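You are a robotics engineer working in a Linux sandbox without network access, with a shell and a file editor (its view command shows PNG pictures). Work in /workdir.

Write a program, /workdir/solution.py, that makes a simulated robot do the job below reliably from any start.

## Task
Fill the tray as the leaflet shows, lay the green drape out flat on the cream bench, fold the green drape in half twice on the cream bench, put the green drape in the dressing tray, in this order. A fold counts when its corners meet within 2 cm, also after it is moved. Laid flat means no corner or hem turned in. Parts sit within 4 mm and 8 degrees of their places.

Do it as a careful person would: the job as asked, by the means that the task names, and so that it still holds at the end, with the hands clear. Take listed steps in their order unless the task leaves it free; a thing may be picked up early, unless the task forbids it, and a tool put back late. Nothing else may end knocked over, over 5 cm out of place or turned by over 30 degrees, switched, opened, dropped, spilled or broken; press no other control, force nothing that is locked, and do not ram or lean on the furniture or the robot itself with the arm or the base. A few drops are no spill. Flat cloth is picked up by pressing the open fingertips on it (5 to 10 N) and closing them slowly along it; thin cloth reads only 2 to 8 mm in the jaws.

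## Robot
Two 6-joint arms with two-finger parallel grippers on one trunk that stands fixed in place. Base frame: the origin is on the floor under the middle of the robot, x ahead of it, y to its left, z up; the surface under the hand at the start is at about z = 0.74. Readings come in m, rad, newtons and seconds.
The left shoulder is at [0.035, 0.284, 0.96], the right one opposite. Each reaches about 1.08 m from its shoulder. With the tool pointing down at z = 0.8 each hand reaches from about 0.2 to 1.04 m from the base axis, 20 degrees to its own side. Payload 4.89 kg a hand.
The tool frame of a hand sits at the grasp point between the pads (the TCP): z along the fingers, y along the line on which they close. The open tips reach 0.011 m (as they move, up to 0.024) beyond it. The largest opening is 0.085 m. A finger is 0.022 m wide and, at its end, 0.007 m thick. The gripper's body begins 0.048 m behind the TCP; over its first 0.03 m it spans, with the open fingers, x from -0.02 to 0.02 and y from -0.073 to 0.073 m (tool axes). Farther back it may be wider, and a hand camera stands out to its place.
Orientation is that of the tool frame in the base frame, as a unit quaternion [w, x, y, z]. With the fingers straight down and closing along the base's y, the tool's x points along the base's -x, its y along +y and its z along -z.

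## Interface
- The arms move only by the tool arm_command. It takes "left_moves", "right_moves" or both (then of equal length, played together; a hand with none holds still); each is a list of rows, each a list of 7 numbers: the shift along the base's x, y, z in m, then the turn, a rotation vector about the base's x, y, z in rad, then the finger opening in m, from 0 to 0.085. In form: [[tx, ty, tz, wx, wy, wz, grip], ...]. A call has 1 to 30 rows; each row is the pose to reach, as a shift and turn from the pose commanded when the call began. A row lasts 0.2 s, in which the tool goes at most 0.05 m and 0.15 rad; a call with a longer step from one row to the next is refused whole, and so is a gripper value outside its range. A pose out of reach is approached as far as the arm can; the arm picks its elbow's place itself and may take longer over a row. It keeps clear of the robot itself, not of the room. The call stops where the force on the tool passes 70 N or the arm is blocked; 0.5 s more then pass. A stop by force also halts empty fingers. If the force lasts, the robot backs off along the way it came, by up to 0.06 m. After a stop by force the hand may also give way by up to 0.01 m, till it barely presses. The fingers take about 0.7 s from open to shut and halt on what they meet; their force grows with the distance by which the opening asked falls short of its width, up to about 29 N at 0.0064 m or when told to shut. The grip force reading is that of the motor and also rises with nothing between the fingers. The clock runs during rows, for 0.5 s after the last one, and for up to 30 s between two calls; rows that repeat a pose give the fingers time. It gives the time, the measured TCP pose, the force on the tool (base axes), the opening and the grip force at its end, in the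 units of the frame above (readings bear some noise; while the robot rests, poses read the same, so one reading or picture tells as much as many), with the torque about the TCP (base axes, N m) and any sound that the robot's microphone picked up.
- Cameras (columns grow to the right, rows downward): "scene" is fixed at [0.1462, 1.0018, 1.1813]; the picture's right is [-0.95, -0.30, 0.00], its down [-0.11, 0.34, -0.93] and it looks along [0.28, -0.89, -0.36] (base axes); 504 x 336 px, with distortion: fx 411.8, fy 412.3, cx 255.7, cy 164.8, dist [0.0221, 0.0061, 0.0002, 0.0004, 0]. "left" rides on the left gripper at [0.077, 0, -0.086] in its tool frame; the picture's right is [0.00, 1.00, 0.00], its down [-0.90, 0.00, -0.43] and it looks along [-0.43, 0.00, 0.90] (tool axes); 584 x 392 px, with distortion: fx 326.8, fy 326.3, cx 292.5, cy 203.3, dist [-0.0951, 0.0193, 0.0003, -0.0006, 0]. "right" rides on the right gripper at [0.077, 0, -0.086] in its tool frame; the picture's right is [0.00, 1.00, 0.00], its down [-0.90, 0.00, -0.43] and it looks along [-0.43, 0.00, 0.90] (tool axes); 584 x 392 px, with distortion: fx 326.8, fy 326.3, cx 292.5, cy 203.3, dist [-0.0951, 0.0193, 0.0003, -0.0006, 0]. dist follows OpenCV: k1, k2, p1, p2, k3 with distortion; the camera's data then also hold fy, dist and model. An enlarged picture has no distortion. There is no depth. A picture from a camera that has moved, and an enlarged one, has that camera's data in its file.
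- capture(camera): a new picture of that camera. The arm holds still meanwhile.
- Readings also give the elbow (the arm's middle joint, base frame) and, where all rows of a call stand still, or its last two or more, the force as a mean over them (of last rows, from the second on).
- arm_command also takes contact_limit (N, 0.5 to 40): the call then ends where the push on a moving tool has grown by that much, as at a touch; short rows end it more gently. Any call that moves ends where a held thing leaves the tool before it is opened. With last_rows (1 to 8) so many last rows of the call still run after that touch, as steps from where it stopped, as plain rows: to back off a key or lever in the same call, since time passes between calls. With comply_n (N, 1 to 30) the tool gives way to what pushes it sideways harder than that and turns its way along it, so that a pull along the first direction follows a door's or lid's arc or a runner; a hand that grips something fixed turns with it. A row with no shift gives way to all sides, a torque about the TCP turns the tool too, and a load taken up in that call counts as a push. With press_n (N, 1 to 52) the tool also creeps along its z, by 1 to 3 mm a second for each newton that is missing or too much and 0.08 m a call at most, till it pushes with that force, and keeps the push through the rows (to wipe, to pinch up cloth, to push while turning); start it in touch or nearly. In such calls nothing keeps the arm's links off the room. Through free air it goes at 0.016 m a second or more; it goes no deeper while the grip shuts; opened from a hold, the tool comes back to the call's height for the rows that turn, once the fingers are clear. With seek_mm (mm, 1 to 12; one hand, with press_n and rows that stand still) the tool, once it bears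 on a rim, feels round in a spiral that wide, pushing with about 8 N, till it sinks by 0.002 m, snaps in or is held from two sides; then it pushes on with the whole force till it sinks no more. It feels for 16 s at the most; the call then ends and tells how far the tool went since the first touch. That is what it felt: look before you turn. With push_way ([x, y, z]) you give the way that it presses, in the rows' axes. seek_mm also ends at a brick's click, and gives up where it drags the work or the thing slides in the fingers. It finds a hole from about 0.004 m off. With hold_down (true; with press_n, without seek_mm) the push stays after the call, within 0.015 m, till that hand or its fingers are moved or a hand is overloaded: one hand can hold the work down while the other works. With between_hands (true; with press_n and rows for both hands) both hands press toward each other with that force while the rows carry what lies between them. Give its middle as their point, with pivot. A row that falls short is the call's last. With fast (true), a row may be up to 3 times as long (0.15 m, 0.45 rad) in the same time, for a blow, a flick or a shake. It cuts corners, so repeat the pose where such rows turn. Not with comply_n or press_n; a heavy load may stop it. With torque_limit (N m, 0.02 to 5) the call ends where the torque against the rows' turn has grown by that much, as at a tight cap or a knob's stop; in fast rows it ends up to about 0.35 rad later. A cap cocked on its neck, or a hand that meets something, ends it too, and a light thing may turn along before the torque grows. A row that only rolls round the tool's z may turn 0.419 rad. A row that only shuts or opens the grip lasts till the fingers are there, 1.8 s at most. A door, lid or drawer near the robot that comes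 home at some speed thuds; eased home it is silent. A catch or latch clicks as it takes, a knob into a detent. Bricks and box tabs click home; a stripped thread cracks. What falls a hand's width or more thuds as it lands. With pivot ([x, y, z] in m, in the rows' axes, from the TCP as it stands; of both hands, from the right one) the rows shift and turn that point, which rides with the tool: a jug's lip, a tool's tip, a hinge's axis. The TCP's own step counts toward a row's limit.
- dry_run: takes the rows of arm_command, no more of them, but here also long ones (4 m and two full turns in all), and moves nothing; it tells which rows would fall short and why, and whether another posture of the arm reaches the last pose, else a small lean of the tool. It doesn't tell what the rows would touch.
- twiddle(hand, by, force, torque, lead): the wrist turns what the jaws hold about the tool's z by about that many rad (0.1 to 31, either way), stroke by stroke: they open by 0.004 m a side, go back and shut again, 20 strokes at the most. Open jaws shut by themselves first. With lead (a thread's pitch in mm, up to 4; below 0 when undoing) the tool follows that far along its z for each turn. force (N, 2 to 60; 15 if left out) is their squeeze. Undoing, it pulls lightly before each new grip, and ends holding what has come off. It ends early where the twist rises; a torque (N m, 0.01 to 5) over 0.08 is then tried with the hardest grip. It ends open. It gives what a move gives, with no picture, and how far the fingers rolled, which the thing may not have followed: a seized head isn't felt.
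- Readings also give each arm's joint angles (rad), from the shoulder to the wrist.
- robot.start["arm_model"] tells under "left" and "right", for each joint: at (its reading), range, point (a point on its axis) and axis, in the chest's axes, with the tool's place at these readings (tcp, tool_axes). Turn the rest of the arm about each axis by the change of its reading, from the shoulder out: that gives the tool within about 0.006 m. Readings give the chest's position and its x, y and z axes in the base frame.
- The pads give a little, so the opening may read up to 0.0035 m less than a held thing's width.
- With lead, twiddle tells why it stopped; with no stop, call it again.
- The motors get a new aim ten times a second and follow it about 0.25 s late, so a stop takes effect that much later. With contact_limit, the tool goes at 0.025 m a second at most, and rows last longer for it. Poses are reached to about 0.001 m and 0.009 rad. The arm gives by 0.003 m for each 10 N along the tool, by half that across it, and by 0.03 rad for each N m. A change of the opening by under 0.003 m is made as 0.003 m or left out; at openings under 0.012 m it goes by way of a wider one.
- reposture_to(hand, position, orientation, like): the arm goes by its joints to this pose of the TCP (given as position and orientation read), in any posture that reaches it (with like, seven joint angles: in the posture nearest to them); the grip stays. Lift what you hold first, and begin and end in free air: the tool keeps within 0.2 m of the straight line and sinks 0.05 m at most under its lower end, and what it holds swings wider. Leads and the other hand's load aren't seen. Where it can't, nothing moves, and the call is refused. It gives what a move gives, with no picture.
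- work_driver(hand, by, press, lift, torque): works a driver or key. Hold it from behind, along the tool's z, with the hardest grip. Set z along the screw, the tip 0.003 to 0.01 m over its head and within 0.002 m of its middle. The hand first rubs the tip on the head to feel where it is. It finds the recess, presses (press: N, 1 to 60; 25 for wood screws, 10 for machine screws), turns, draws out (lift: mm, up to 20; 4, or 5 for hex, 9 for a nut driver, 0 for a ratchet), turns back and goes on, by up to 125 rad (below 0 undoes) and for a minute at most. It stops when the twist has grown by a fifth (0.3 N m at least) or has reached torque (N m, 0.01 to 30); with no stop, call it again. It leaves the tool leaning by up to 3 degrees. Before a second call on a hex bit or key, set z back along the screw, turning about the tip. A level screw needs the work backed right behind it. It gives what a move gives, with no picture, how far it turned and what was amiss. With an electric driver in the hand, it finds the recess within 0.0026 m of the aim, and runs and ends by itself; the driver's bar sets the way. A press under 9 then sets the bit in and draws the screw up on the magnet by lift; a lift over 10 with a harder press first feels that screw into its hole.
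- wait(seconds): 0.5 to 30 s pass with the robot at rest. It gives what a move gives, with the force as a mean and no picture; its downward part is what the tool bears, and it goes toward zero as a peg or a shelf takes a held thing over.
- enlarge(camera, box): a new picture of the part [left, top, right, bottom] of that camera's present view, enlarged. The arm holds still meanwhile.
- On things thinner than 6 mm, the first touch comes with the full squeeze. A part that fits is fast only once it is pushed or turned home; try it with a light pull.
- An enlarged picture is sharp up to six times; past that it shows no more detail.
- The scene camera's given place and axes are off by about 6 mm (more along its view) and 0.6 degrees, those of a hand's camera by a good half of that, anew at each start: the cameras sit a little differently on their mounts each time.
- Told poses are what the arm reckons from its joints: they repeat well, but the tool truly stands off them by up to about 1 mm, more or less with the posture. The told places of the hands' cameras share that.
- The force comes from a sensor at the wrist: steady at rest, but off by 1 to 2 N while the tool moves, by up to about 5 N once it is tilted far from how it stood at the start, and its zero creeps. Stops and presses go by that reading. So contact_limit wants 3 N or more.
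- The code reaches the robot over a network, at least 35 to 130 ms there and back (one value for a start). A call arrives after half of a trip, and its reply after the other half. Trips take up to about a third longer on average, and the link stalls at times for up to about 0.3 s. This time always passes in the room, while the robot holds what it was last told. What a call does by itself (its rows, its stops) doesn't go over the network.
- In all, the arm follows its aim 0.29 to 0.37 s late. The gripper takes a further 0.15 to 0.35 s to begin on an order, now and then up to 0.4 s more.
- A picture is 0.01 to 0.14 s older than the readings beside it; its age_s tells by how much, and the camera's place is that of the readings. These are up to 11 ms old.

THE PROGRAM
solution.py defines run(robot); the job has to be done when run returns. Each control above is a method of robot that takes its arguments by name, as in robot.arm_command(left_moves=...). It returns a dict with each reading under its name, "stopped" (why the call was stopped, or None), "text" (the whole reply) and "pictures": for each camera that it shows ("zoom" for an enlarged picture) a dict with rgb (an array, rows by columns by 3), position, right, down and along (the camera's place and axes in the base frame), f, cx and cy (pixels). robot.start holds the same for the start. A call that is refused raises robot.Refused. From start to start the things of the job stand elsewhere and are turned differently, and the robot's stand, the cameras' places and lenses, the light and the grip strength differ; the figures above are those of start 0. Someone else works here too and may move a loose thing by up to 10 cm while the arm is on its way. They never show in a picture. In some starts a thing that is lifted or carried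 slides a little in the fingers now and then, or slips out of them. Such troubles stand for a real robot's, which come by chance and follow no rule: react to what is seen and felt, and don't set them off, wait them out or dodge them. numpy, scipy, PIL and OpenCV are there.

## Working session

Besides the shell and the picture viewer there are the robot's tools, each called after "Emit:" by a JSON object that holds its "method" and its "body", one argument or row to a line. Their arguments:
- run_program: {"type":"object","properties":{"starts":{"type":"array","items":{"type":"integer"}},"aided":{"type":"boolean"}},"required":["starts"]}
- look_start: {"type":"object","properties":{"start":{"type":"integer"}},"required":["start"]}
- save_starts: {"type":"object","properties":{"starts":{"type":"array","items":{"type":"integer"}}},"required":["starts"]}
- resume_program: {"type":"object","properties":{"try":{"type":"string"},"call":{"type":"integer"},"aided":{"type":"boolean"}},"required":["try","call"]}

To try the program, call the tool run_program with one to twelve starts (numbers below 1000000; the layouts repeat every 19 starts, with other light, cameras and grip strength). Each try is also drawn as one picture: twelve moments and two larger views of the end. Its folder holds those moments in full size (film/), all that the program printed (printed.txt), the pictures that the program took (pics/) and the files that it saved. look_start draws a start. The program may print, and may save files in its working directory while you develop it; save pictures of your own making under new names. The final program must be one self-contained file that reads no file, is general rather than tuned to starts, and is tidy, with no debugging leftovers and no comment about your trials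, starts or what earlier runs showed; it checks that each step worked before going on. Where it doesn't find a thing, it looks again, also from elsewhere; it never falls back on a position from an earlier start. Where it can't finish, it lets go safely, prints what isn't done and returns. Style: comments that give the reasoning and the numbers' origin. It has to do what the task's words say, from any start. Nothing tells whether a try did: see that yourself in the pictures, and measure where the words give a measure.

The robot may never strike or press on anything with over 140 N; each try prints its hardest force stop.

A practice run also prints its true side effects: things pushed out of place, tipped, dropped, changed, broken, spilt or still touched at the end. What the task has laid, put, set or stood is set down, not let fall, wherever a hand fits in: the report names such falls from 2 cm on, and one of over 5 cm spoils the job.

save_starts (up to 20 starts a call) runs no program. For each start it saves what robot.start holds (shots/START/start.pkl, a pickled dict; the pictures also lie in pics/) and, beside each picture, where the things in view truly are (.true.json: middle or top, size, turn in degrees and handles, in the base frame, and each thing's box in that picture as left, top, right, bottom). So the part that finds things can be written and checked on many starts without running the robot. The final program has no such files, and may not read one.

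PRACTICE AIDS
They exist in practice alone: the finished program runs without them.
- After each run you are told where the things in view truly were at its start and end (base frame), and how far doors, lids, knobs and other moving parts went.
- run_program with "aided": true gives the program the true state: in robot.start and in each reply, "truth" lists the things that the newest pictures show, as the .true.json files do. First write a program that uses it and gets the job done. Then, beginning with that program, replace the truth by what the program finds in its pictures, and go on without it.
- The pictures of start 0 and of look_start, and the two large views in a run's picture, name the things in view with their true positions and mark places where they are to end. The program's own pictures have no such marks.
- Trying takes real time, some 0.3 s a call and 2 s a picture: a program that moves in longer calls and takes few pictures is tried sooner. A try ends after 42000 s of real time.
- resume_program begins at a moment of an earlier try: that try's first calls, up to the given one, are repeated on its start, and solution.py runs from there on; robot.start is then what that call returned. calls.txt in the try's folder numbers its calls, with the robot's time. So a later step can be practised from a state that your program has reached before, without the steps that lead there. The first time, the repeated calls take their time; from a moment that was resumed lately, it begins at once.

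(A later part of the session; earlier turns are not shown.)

Emit:
{"method": "run_program", "body": {
  "starts": [181,182,184,185,186,188,190,192,194,195,196,197],
  "aided": true
}}

```text
start 181: the program ran to its end; ended at 919 s after 475 calls; force stops 0; side effects: none; picture: runs/070_start181/film.png
truly, at the start (base frame, m): steel gallipot middle [0.632, 0.044, 0.76], turned 167.0 degrees; steel gallipot middle [0.551, -0.04, 0.76], turned 41.0 degrees; small iodine vial middle [0.591, -0.208, 0.779], turned 27.0 degrees; small spirit vial middle [0.542, -0.281, 0.779], turned 98.0 degrees; capped suture tube middle [0.633, -0.485, 0.778], turned -138.0 degrees; green drape middle [0.728, 0.221, 0.759], its own corners [[0.693, 0.229, 0.741], [0.605, 0.156, 0.741], [0.788, 0.227, 0.741], [0.855, 0.33, 0.741]], 25% lying open; cream bench top [0.873, 0.021, 0.74], turned -90.0 degrees; dressing tray top [0.773, -0.164, 0.744], turned -90.0 degrees; dressing tray middle [0.773, -0.224, 0.751], turned -90.0 degrees
truly, at the end (base frame, m): steel gallipot middle [0.765, -0.336, 0.764], turned -163.0 degrees; steel gallipot middle [0.684, -0.336, 0.764], turned 41.0 degrees; small iodine vial middle [0.855, -0.328, 0.783], turned 27.0 degrees; small spirit vial middle [0.856, -0.389, 0.783], turned 98.0 degrees; capped suture tube middle [0.726, -0.396, 0.782], turned -168.0 degrees; green drape middle [0.772, -0.16, 0.747], its own corners [[0.672, -0.244, 0.745], [0.675, -0.252, 0.751], [0.676, -0.251, 0.749], [0.666, -0.239, 0.746]], 26% lying open; cream bench top [0.873, 0.021, 0.74], turned -90.0 degrees; dressing tray top [0.773, -0.164, 0.744], turned -90.0 degrees; dressing tray middle [0.773, -0.224, 0.751], turned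 -90.0 degrees

start 182: the program ran to its end; ended at 1557 s after 854 calls; force stops 0; side effects: none; picture: runs/070_start182/film.png
truly, at the start (base frame, m): steel gallipot middle [0.431, -0.102, 0.76], turned 106.0 degrees; steel gallipot middle [0.43, -0.22, 0.76], turned -153.0 degrees; small iodine vial middle [0.491, -0.577, 0.779], turned 115.0 degrees; small spirit vial middle [0.488, 0.016, 0.779], turned 5.0 degrees; capped suture tube middle [0.44, -0.325, 0.778], turned 85.0 degrees; green drape middle [0.611, 0.233, 0.762], its own corners [[0.576, 0.243, 0.741], [0.536, 0.129, 0.741], [0.673, 0.24, 0.741], [0.669, 0.36, 0.746]], 25% lying open; cream bench top [0.723, -0.079, 0.74], turned -90.0 degrees; dressing tray top [0.623, -0.264, 0.744], turned -90.0 degrees; dressing tray middle [0.623, -0.324, 0.751], turned -90.0 degrees; leaflet middle [0.919, -0.354, 0.873], turned -94.0 degrees
truly, at the end (base frame, m): steel gallipot middle [0.614, -0.436, 0.764], turned 106.0 degrees; steel gallipot middle [0.535, -0.437, 0.764], turned -153.0 degrees; small iodine vial middle [0.706, -0.429, 0.783], turned 55.0 degrees; small spirit vial middle [0.706, -0.49, 0.783], turned 5.0 degrees; capped suture tube middle [0.576, -0.496, 0.782], turned 85.0 degrees; green drape middle [0.62, -0.253, 0.748], its own corners [[0.52, -0.329, 0.745], [0.513, -0.324, 0.746], [0.511, -0.336, 0.745], [0.517, -0.34, 0.747]], 26% lying open; cream bench top [0.723, -0.079, 0.74], turned -90.0 degrees; dressing tray top [0.623, -0.264, 0.744], turned -90.0 degrees; dressing tray middle [0.623, -0.324, 0.751], turned -90.0 degrees; folded teal scrub top middle [0.578, 0.756, 0.769], turned -89.0 degrees; folded teal scrub top middle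 [0.574, 0.746, 0.749], turned -91.0 degrees

start 184: the program ran to its end; ended at 1274 s after 673 calls; force stops 0; side effects: none; picture: runs/070_start184/film.png
truly, at the start (base frame, m): steel gallipot middle [0.59, 0.136, 0.76], turned -71.0 degrees; steel gallipot middle [0.524, -0.213, 0.76], turned -111.0 degrees; small iodine vial middle [0.541, -0.072, 0.779], turned 180.0 degrees; small spirit vial middle [0.606, -0.468, 0.779], turned 3.0 degrees; capped suture tube middle [0.52, -0.414, 0.778], turned 144.0 degrees; green drape middle [0.741, 0.296, 0.759], its own corners [[0.703, 0.31, 0.741], [0.649, 0.202, 0.741], [0.809, 0.31, 0.741], [0.792, 0.441, 0.741]], 25% lying open; cream bench top [0.823, 0.021, 0.74], turned -90.0 degrees; dressing tray top [0.723, -0.164, 0.744], turned -90.0 degrees; dressing tray middle [0.723, -0.224, 0.751], turned -90.0 degrees
truly, at the end (base frame, m): steel gallipot middle [0.715, -0.335, 0.764], turned -71.0 degrees; steel gallipot middle [0.635, -0.336, 0.764], turned -110.0 degrees; small iodine vial middle [0.805, -0.33, 0.783], turned 180.0 degrees; small spirit vial middle [0.804, -0.389, 0.783], turned -87.0 degrees; capped suture tube middle [0.676, -0.396, 0.782], turned 144.0 degrees; green drape middle [0.726, -0.161, 0.747], its own corners [[0.63, -0.251, 0.748], [0.631, -0.253, 0.749], [0.632, -0.253, 0.745], [0.631, -0.255, 0.746]], 26% lying open; cream bench top [0.823, 0.021, 0.74], turned -90.0 degrees; dressing tray top [0.723, -0.164, 0.744], turned -90.0 degrees; dressing tray middle [0.723, -0.224, 0.751], turned -90.0 degrees; folded teal scrub top middle [0.678, 0.856, 0.769], turned -89.0 degrees

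start 185: the program ran to its end; ended at 1374 s after 700 calls; force stops 0; side effects: none; picture: runs/070_start185/film.png
truly, at the start (base frame, m): steel gallipot middle [0.555, 0.014, 0.76], turned -87.0 degrees; steel gallipot middle [0.534, -0.113, 0.76], turned -171.0 degrees; small iodine vial middle [0.59, -0.22, 0.779], turned -134.0 degrees; small spirit vial middle [0.581, -0.381, 0.779], turned 108.0 degrees; capped suture tube middle [0.671, -0.559, 0.778], turned 95.0 degrees; green drape middle [0.775, 0.186, 0.759], its own corners [[0.744, 0.192, 0.741], [0.673, 0.105, 0.741], [0.831, 0.192, 0.741], [0.82, 0.318, 0.741]], 24% lying open; cream bench top [0.873, -0.079, 0.74], turned -90.0 degrees; dressing tray top [0.773, -0.264, 0.744], turned -90.0 degrees; dressing tray middle [0.773, -0.324, 0.751], turned -90.0 degrees
truly, at the end (base frame, m): steel gallipot middle [0.765, -0.436, 0.764], turned -87.0 degrees; steel gallipot middle [0.685, -0.436, 0.764], turned -171.0 degrees; small iodine vial middle [0.855, -0.429, 0.783], turned -134.0 degrees; small spirit vial middle [0.855, -0.49, 0.783], turned 108.0 degrees; capped suture tube middle [0.726, -0.497, 0.782], turned 5.0 degrees; green drape middle [0.776, -0.257, 0.747], its own corners [[0.682, -0.354, 0.745], [0.691, -0.337, 0.754], [0.678, -0.344, 0.757], [0.681, -0.345, 0.76]], 26% lying open; cream bench top [0.873, -0.079, 0.74], turned -90.0 degrees; dressing tray top [0.773, -0.264, 0.744], turned -90.0 degrees; folded teal scrub top middle [0.728, 0.756, 0.769], turned -89.0 degrees; dressing tray middle [0.773, -0.324, 0.751], turned -90.0 degrees

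start 186: the program ran to its end; ended at 1709 s after 905 calls; force stops 1, the hardest at 70 N; side effects: none; picture: runs/070_start186/film.png
truly, at the start (base frame, m): steel gallipot middle [0.661, 0.134, 0.76], turned 99.0 degrees; steel gallipot middle [0.571, 0.036, 0.76], turned -15.0 degrees; small iodine vial middle [0.643, -0.364, 0.779], turned -12.0 degrees; small spirit vial middle [0.548, -0.232, 0.779], turned -40.0 degrees; capped suture tube middle [0.521, -0.031, 0.778], turned -88.0 degrees; green drape middle [0.714, 0.385, 0.759], its own corners [[0.682, 0.391, 0.741], [0.645, 0.272, 0.741], [0.753, 0.401, 0.741], [0.783, 0.532, 0.75]], 25% lying open; cream bench top [0.873, 0.121, 0.74], turned -90.0 degrees; dressing tray top [0.773, -0.064, 0.744], turned -90.0 degrees; dressing tray middle [0.773, -0.124, 0.751], turned -90.0 degrees
truly, at the end (base frame, m): steel gallipot middle [0.765, -0.237, 0.764], turned 39.0 degrees; steel gallipot middle [0.684, -0.237, 0.764], turned -15.0 degrees; small iodine vial middle [0.855, -0.229, 0.783], turned -72.0 degrees; small spirit vial middle [0.854, -0.29, 0.783], turned -40.0 degrees; capped suture tube middle [0.725, -0.296, 0.782], turned -88.0 degrees; green drape middle [0.708, 0.286, 0.742], its own corners [[0.895, 0.429, 0.741], [0.908, 0.1, 0.741], [0.519, 0.086, 0.741], [0.515, 0.477, 0.741]], 96% lying open; cream bench top [0.873, 0.121, 0.74], turned -90.0 degrees; dressing tray top [0.773, -0.064, 0.744], turned -90.0 degrees; dressing tray middle [0.773, -0.124, 0.751], turned -90.0 degrees

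start 188: the program ran to its end; ended at 736 s after 395 calls; force stops 0; side effects: none; picture: runs/070_start188/film.png
truly, at the start (base frame, m): steel gallipot middle [0.552, 0.171, 0.76], turned -110.0 degrees; steel gallipot middle [0.459, -0.171, 0.76], turned 11.0 degrees; small iodine vial middle [0.475, 0.172, 0.779], turned -68.0 degrees; small spirit vial middle [0.5, -0.247, 0.779], turned 64.0 degrees; capped suture tube middle [0.483, -0.379, 0.778], turned -42.0 degrees; green drape middle [0.646, 0.365, 0.759], its own corners [[0.615, 0.372, 0.741], [0.579, 0.252, 0.742], [0.694, 0.397, 0.741], [0.658, 0.511, 0.741]], 24% lying open; cream bench top [0.773, 0.121, 0.74], turned -90.0 degrees; dressing tray top [0.673, -0.064, 0.744], turned -90.0 degrees; dressing tray middle [0.673, -0.124, 0.751], turned -90.0 degrees; leaflet middle [0.957, -0.068, 0.873], turned -98.0 degrees
truly, at the end (base frame, m): steel gallipot middle [0.665, -0.235, 0.764], turned -109.0 degrees; steel gallipot middle [0.585, -0.236, 0.764], turned 41.0 degrees; small iodine vial middle [0.755, -0.229, 0.783], turned -68.0 degrees; small spirit vial middle [0.755, -0.288, 0.783], turned 64.0 degrees; capped suture tube middle [0.626, -0.296, 0.782], turned -42.0 degrees; green drape middle [0.671, -0.051, 0.747], its own corners [[0.574, -0.137, 0.745], [0.568, -0.13, 0.749], [0.568, -0.132, 0.747], [0.569, -0.136, 0.745]], 26% lying open; cream bench top [0.773, 0.121, 0.74], turned -90.0 degrees; dressing tray top [0.673, -0.064, 0.744], turned -90.0 degrees; dressing tray middle [0.673, -0.124, 0.751], turned -90.0 degrees

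start 190: the program ran to its end; ended at 944 s after 559 calls; force stops 0; side effects: none; picture: runs/070_start190/film.png
truly, at the start (base frame, m): steel gallipot middle [0.43, -0.166, 0.76], turned 42.0 degrees; steel gallipot middle [0.464, -0.307, 0.76], turned -86.0 degrees; small iodine vial middle [0.644, -0.008, 0.779], turned -84.0 degrees; small spirit vial middle [0.484, -0.41, 0.779], turned 13.0 degrees; capped suture tube middle [0.469, -0.565, 0.778], turned -139.0 degrees; green drape middle [0.643, 0.197, 0.761], its own corners [[0.613, 0.203, 0.741], [0.556, 0.103, 0.741], [0.687, 0.202, 0.741], [0.689, 0.344, 0.741]], 22% lying open; cream bench top [0.773, -0.079, 0.74], turned -90.0 degrees; dressing tray top [0.673, -0.264, 0.744], turned -90.0 degrees; dressing tray middle [0.673, -0.324, 0.751], turned -90.0 degrees; leaflet middle [0.931, -0.386, 0.873], turned -88.0 degrees
truly, at the end (base frame, m): steel gallipot middle [0.583, -0.436, 0.764], turned 44.0 degrees; steel gallipot middle [0.663, -0.435, 0.764], turned -85.0 degrees; small iodine vial middle [0.755, -0.43, 0.783], turned -84.0 degrees; small spirit vial middle [0.755, -0.488, 0.783], turned 13.0 degrees; capped suture tube middle [0.626, -0.495, 0.782], turned -138.0 degrees; green drape middle [0.677, -0.262, 0.747], its own corners [[0.584, -0.353, 0.745], [0.586, -0.359, 0.75], [0.583, -0.355, 0.748], [0.581, -0.355, 0.747]], 26% lying open; cream bench top [0.773, -0.079, 0.74], turned -90.0 degrees; dressing tray top [0.673, -0.264, 0.744], turned -90.0 degrees; dressing tray middle [0.673, -0.324, 0.751], turned -90.0 degrees; folded teal scrub top middle [0.628, 0.756, 0.769], turned -89.0 degrees

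start 192: the program ran to its end; ended at 684 s after 354 calls; force stops 0; side effects: none; picture: runs/070_start192/film.png
truly, at the start (base frame, m): steel gallipot middle [0.68, 0.095, 0.76], turned 127.0 degrees; steel gallipot middle [0.565, -0.074, 0.76], turned 168.0 degrees; small iodine vial middle [0.527, -0.28, 0.779], turned 64.0 degrees; small spirit vial middle [0.542, -0.404, 0.779], turned -23.0 degrees; capped suture tube middle [0.663, -0.488, 0.778], turned 147.0 degrees; green drape middle [0.737, 0.256, 0.76], its own corners [[0.711, 0.276, 0.741], [0.632, 0.181, 0.741], [0.799, 0.254, 0.743], [0.828, 0.37, 0.741]], 24% lying open; cream bench top [0.873, 0.021, 0.74], turned -90.0 degrees; dressing tray top [0.773, -0.164, 0.744], turned -90.0 degrees; dressing tray middle [0.773, -0.224, 0.751], turned -90.0 degrees
truly, at the end (base frame, m): steel gallipot middle [0.765, -0.337, 0.764], turned 127.0 degrees; steel gallipot middle [0.685, -0.336, 0.764], turned 168.0 degrees; small iodine vial middle [0.855, -0.329, 0.783], turned 63.0 degrees; small spirit vial middle [0.855, -0.39, 0.783], turned -23.0 degrees; capped suture tube middle [0.726, -0.397, 0.782], turned 83.0 degrees; green drape middle [0.777, -0.158, 0.747], its own corners [[0.685, -0.249, 0.745], [0.681, -0.247, 0.749], [0.678, -0.247, 0.747], [0.678, -0.247, 0.745]], 25% lying open; cream bench top [0.873, 0.021, 0.74], turned -90.0 degrees; dressing tray top [0.773, -0.164, 0.744], turned -90.0 degrees; dressing tray middle [0.773, -0.224, 0.751], turned -90.0 degrees

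start 194: the program ran to its end; ended at 1853 s after 1010 calls; force stops 0; side effects: none; picture: runs/070_start194/film.png
truly, at the start (base frame, m): steel gallipot middle [0.552, -0.019, 0.76], turned 27.0 degrees; steel gallipot middle [0.549, -0.13, 0.76], turned 39.0 degrees; small iodine vial middle [0.543, -0.228, 0.779], turned -91.0 degrees; small spirit vial middle [0.565, -0.431, 0.779], turned -17.0 degrees; capped suture tube middle [0.56, -0.342, 0.778], turned 144.0 degrees; green drape middle [0.774, 0.222, 0.759], its own corners [[0.735, 0.242, 0.741], [0.684, 0.124, 0.741], [0.834, 0.23, 0.741], [0.824, 0.37, 0.741]], 26% lying open; cream bench top [0.873, 0.021, 0.74], turned -90.0 degrees; dressing tray top [0.773, -0.164, 0.744], turned -90.0 degrees; dressing tray middle [0.773, -0.224, 0.751], turned -90.0 degrees; leaflet middle [1.053, -0.257, 0.873], turned -97.0 degrees
truly, at the end (base frame, m): steel gallipot middle [0.685, -0.335, 0.764], turned 27.0 degrees; steel gallipot middle [0.764, -0.336, 0.764], turned 9.0 degrees; small iodine vial middle [0.856, -0.328, 0.783], turned -92.0 degrees; small spirit vial middle [0.856, -0.39, 0.783], turned -47.0 degrees; capped suture tube middle [0.725, -0.395, 0.782], turned 144.0 degrees; green drape middle [0.727, 0.221, 0.742], its own corners [[0.924, 0.032, 0.741], [0.923, 0.408, 0.741], [0.531, 0.419, 0.744], [0.539, 0.025, 0.746]], 98% lying open; cream bench top [0.873, 0.021, 0.74], turned -90.0 degrees; dressing tray top [0.773, -0.164, 0.744], turned -90.0 degrees; dressing tray middle [0.773, -0.224, 0.751], turned -90.0 degrees

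start 195: the program ran to its end; ended at 1881 s after 956 calls; force stops 2, the hardest at 111 N; side effects: none; picture: runs/070_start195/film.png
truly, at the start (base frame, m): steel gallipot middle [0.686, 0.054, 0.76], turned 71.0 degrees; steel gallipot middle [0.778, 0.012, 0.76], turned -133.0 degrees; small iodine vial middle [0.606, -0.401, 0.779], turned -44.0 degrees; small spirit vial middle [0.585, -0.138, 0.779], turned 14.0 degrees; capped suture tube middle [0.58, -0.229, 0.778], turned -174.0 degrees; green drape middle [0.86, 0.192, 0.759], its own corners [[0.828, 0.191, 0.741], [0.78, 0.088, 0.741], [0.897, 0.2, 0.741], [0.899, 0.336, 0.741]], 24% lying open; cream bench top [0.923, -0.029, 0.74], turned -90.0 degrees; dressing tray top [0.823, -0.214, 0.744], turned -90.0 degrees; dressing tray middle [0.823, -0.274, 0.751], turned -90.0 degrees
truly, at the end (base frame, m): steel gallipot middle [0.815, -0.387, 0.764], turned 74.0 degrees; steel gallipot middle [0.735, -0.387, 0.764], turned -100.0 degrees; small iodine vial middle [0.906, -0.38, 0.783], turned -44.0 degrees; small spirit vial middle [0.905, -0.439, 0.783], turned -13.0 degrees; capped suture tube middle [0.776, -0.447, 0.782], turned -174.0 degrees; green drape middle [0.676, 0.159, 0.742], its own corners [[0.589, 0.359, 0.741], [0.587, -0.038, 0.742], [0.587, -0.038, 0.746], [0.587, 0.354, 0.743]], 50% lying open; cream bench top [0.923, -0.029, 0.74], turned -90.0 degrees; dressing tray top [0.823, -0.215, 0.744], turned -90.0 degrees; dressing tray middle [0.823, -0.275, 0.751], turned -90.0 degrees

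start 196: the program ran to its end; ended at 1348 s after 731 calls; force stops 0; side effects: none; picture: runs/070_start196/film.png
truly, at the start (base frame, m): steel gallipot middle [0.425, 0.161, 0.76], turned -1.0 degrees; steel gallipot middle [0.411, -0.149, 0.76], turned 3.0 degrees; small iodine vial middle [0.563, -0.436, 0.779], turned -26.0 degrees; small spirit vial middle [0.545, 0.09, 0.779], turned 99.0 degrees; capped suture tube middle [0.42, -0.409, 0.778], turned 87.0 degrees; green drape middle [0.671, 0.283, 0.76], its own corners [[0.646, 0.302, 0.741], [0.572, 0.205, 0.741], [0.724, 0.28, 0.741], [0.749, 0.397, 0.741]], 23% lying open; cream bench top [0.723, 0.071, 0.74], turned -90.0 degrees; dressing tray top [0.623, -0.114, 0.744], turned -90.0 degrees; dressing tray middle [0.623, -0.174, 0.751], turned -90.0 degrees; leaflet middle [0.943, -0.166, 0.873], turned -96.0 degrees
truly, at the end (base frame, m): steel gallipot middle [0.614, -0.285, 0.764], turned 0.0 degrees; steel gallipot middle [0.535, -0.286, 0.764], turned 3.0 degrees; small iodine vial middle [0.704, -0.279, 0.783], turned -85.0 degrees; small spirit vial middle [0.704, -0.339, 0.783], turned 39.0 degrees; capped suture tube middle [0.576, -0.346, 0.782], turned 87.0 degrees; green drape middle [0.627, -0.111, 0.748], its own corners [[0.53, -0.206, 0.747], [0.535, -0.203, 0.751], [0.534, -0.2, 0.745], [0.532, -0.204, 0.746]], 26% lying open; cream bench top [0.723, 0.071, 0.74], turned -90.0 degrees; dressing tray top [0.623, -0.114, 0.744], turned -90.0 degrees; dressing tray middle [0.623, -0.174, 0.751], turned -90.0 degrees

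start 197: the program ran to its end; ended at 1882 s after 972 calls; force stops 0; side effects: none; picture: runs/070_start197/film.png
truly, at the start (base frame, m): steel gallipot middle [0.612, 0.103, 0.76], turned -48.0 degrees; steel gallipot middle [0.642, 0.018, 0.76], turned -84.0 degrees; small iodine vial middle [0.625, -0.15, 0.779], turned -102.0 degrees; small spirit vial middle [0.6, -0.312, 0.779], turned -147.0 degrees; capped suture tube middle [0.594, -0.23, 0.778], turned 150.0 degrees; green drape middle [0.828, 0.314, 0.758], its own corners [[0.8, 0.34, 0.741], [0.72, 0.244, 0.741], [0.877, 0.313, 0.741], [0.908, 0.449, 0.741]], 26% lying open; cream bench top [0.923, 0.071, 0.74], turned -90.0 degrees; dressing tray top [0.823, -0.114, 0.744], turned -90.0 degrees; dressing tray middle [0.823, -0.174, 0.751], turned -90.0 degrees; leaflet middle [1.084, -0.264, 0.873], turned -89.0 degrees
truly, at the end (base frame, m): steel gallipot middle [0.815, -0.286, 0.764], turned -19.0 degrees; steel gallipot middle [0.735, -0.286, 0.764], turned -84.0 degrees; small iodine vial middle [0.904, -0.279, 0.783], turned -133.0 degrees; small spirit vial middle [0.904, -0.339, 0.783], turned -117.0 degrees; capped suture tube middle [0.775, -0.347, 0.782], turned 151.0 degrees; green drape middle [0.802, 0.143, 0.743], its own corners [[0.996, 0.091, 0.741], [0.64, 0.023, 0.745], [0.604, 0.037, 0.741], [0.987, 0.086, 0.741]], 49% lying open; cream bench top [0.923, 0.071, 0.74], turned -90.0 degrees; dressing tray top [0.823, -0.114, 0.744], turned -90.0 degrees; dressing tray middle [0.823, -0.174, 0.751], turned -90.0 degrees
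```

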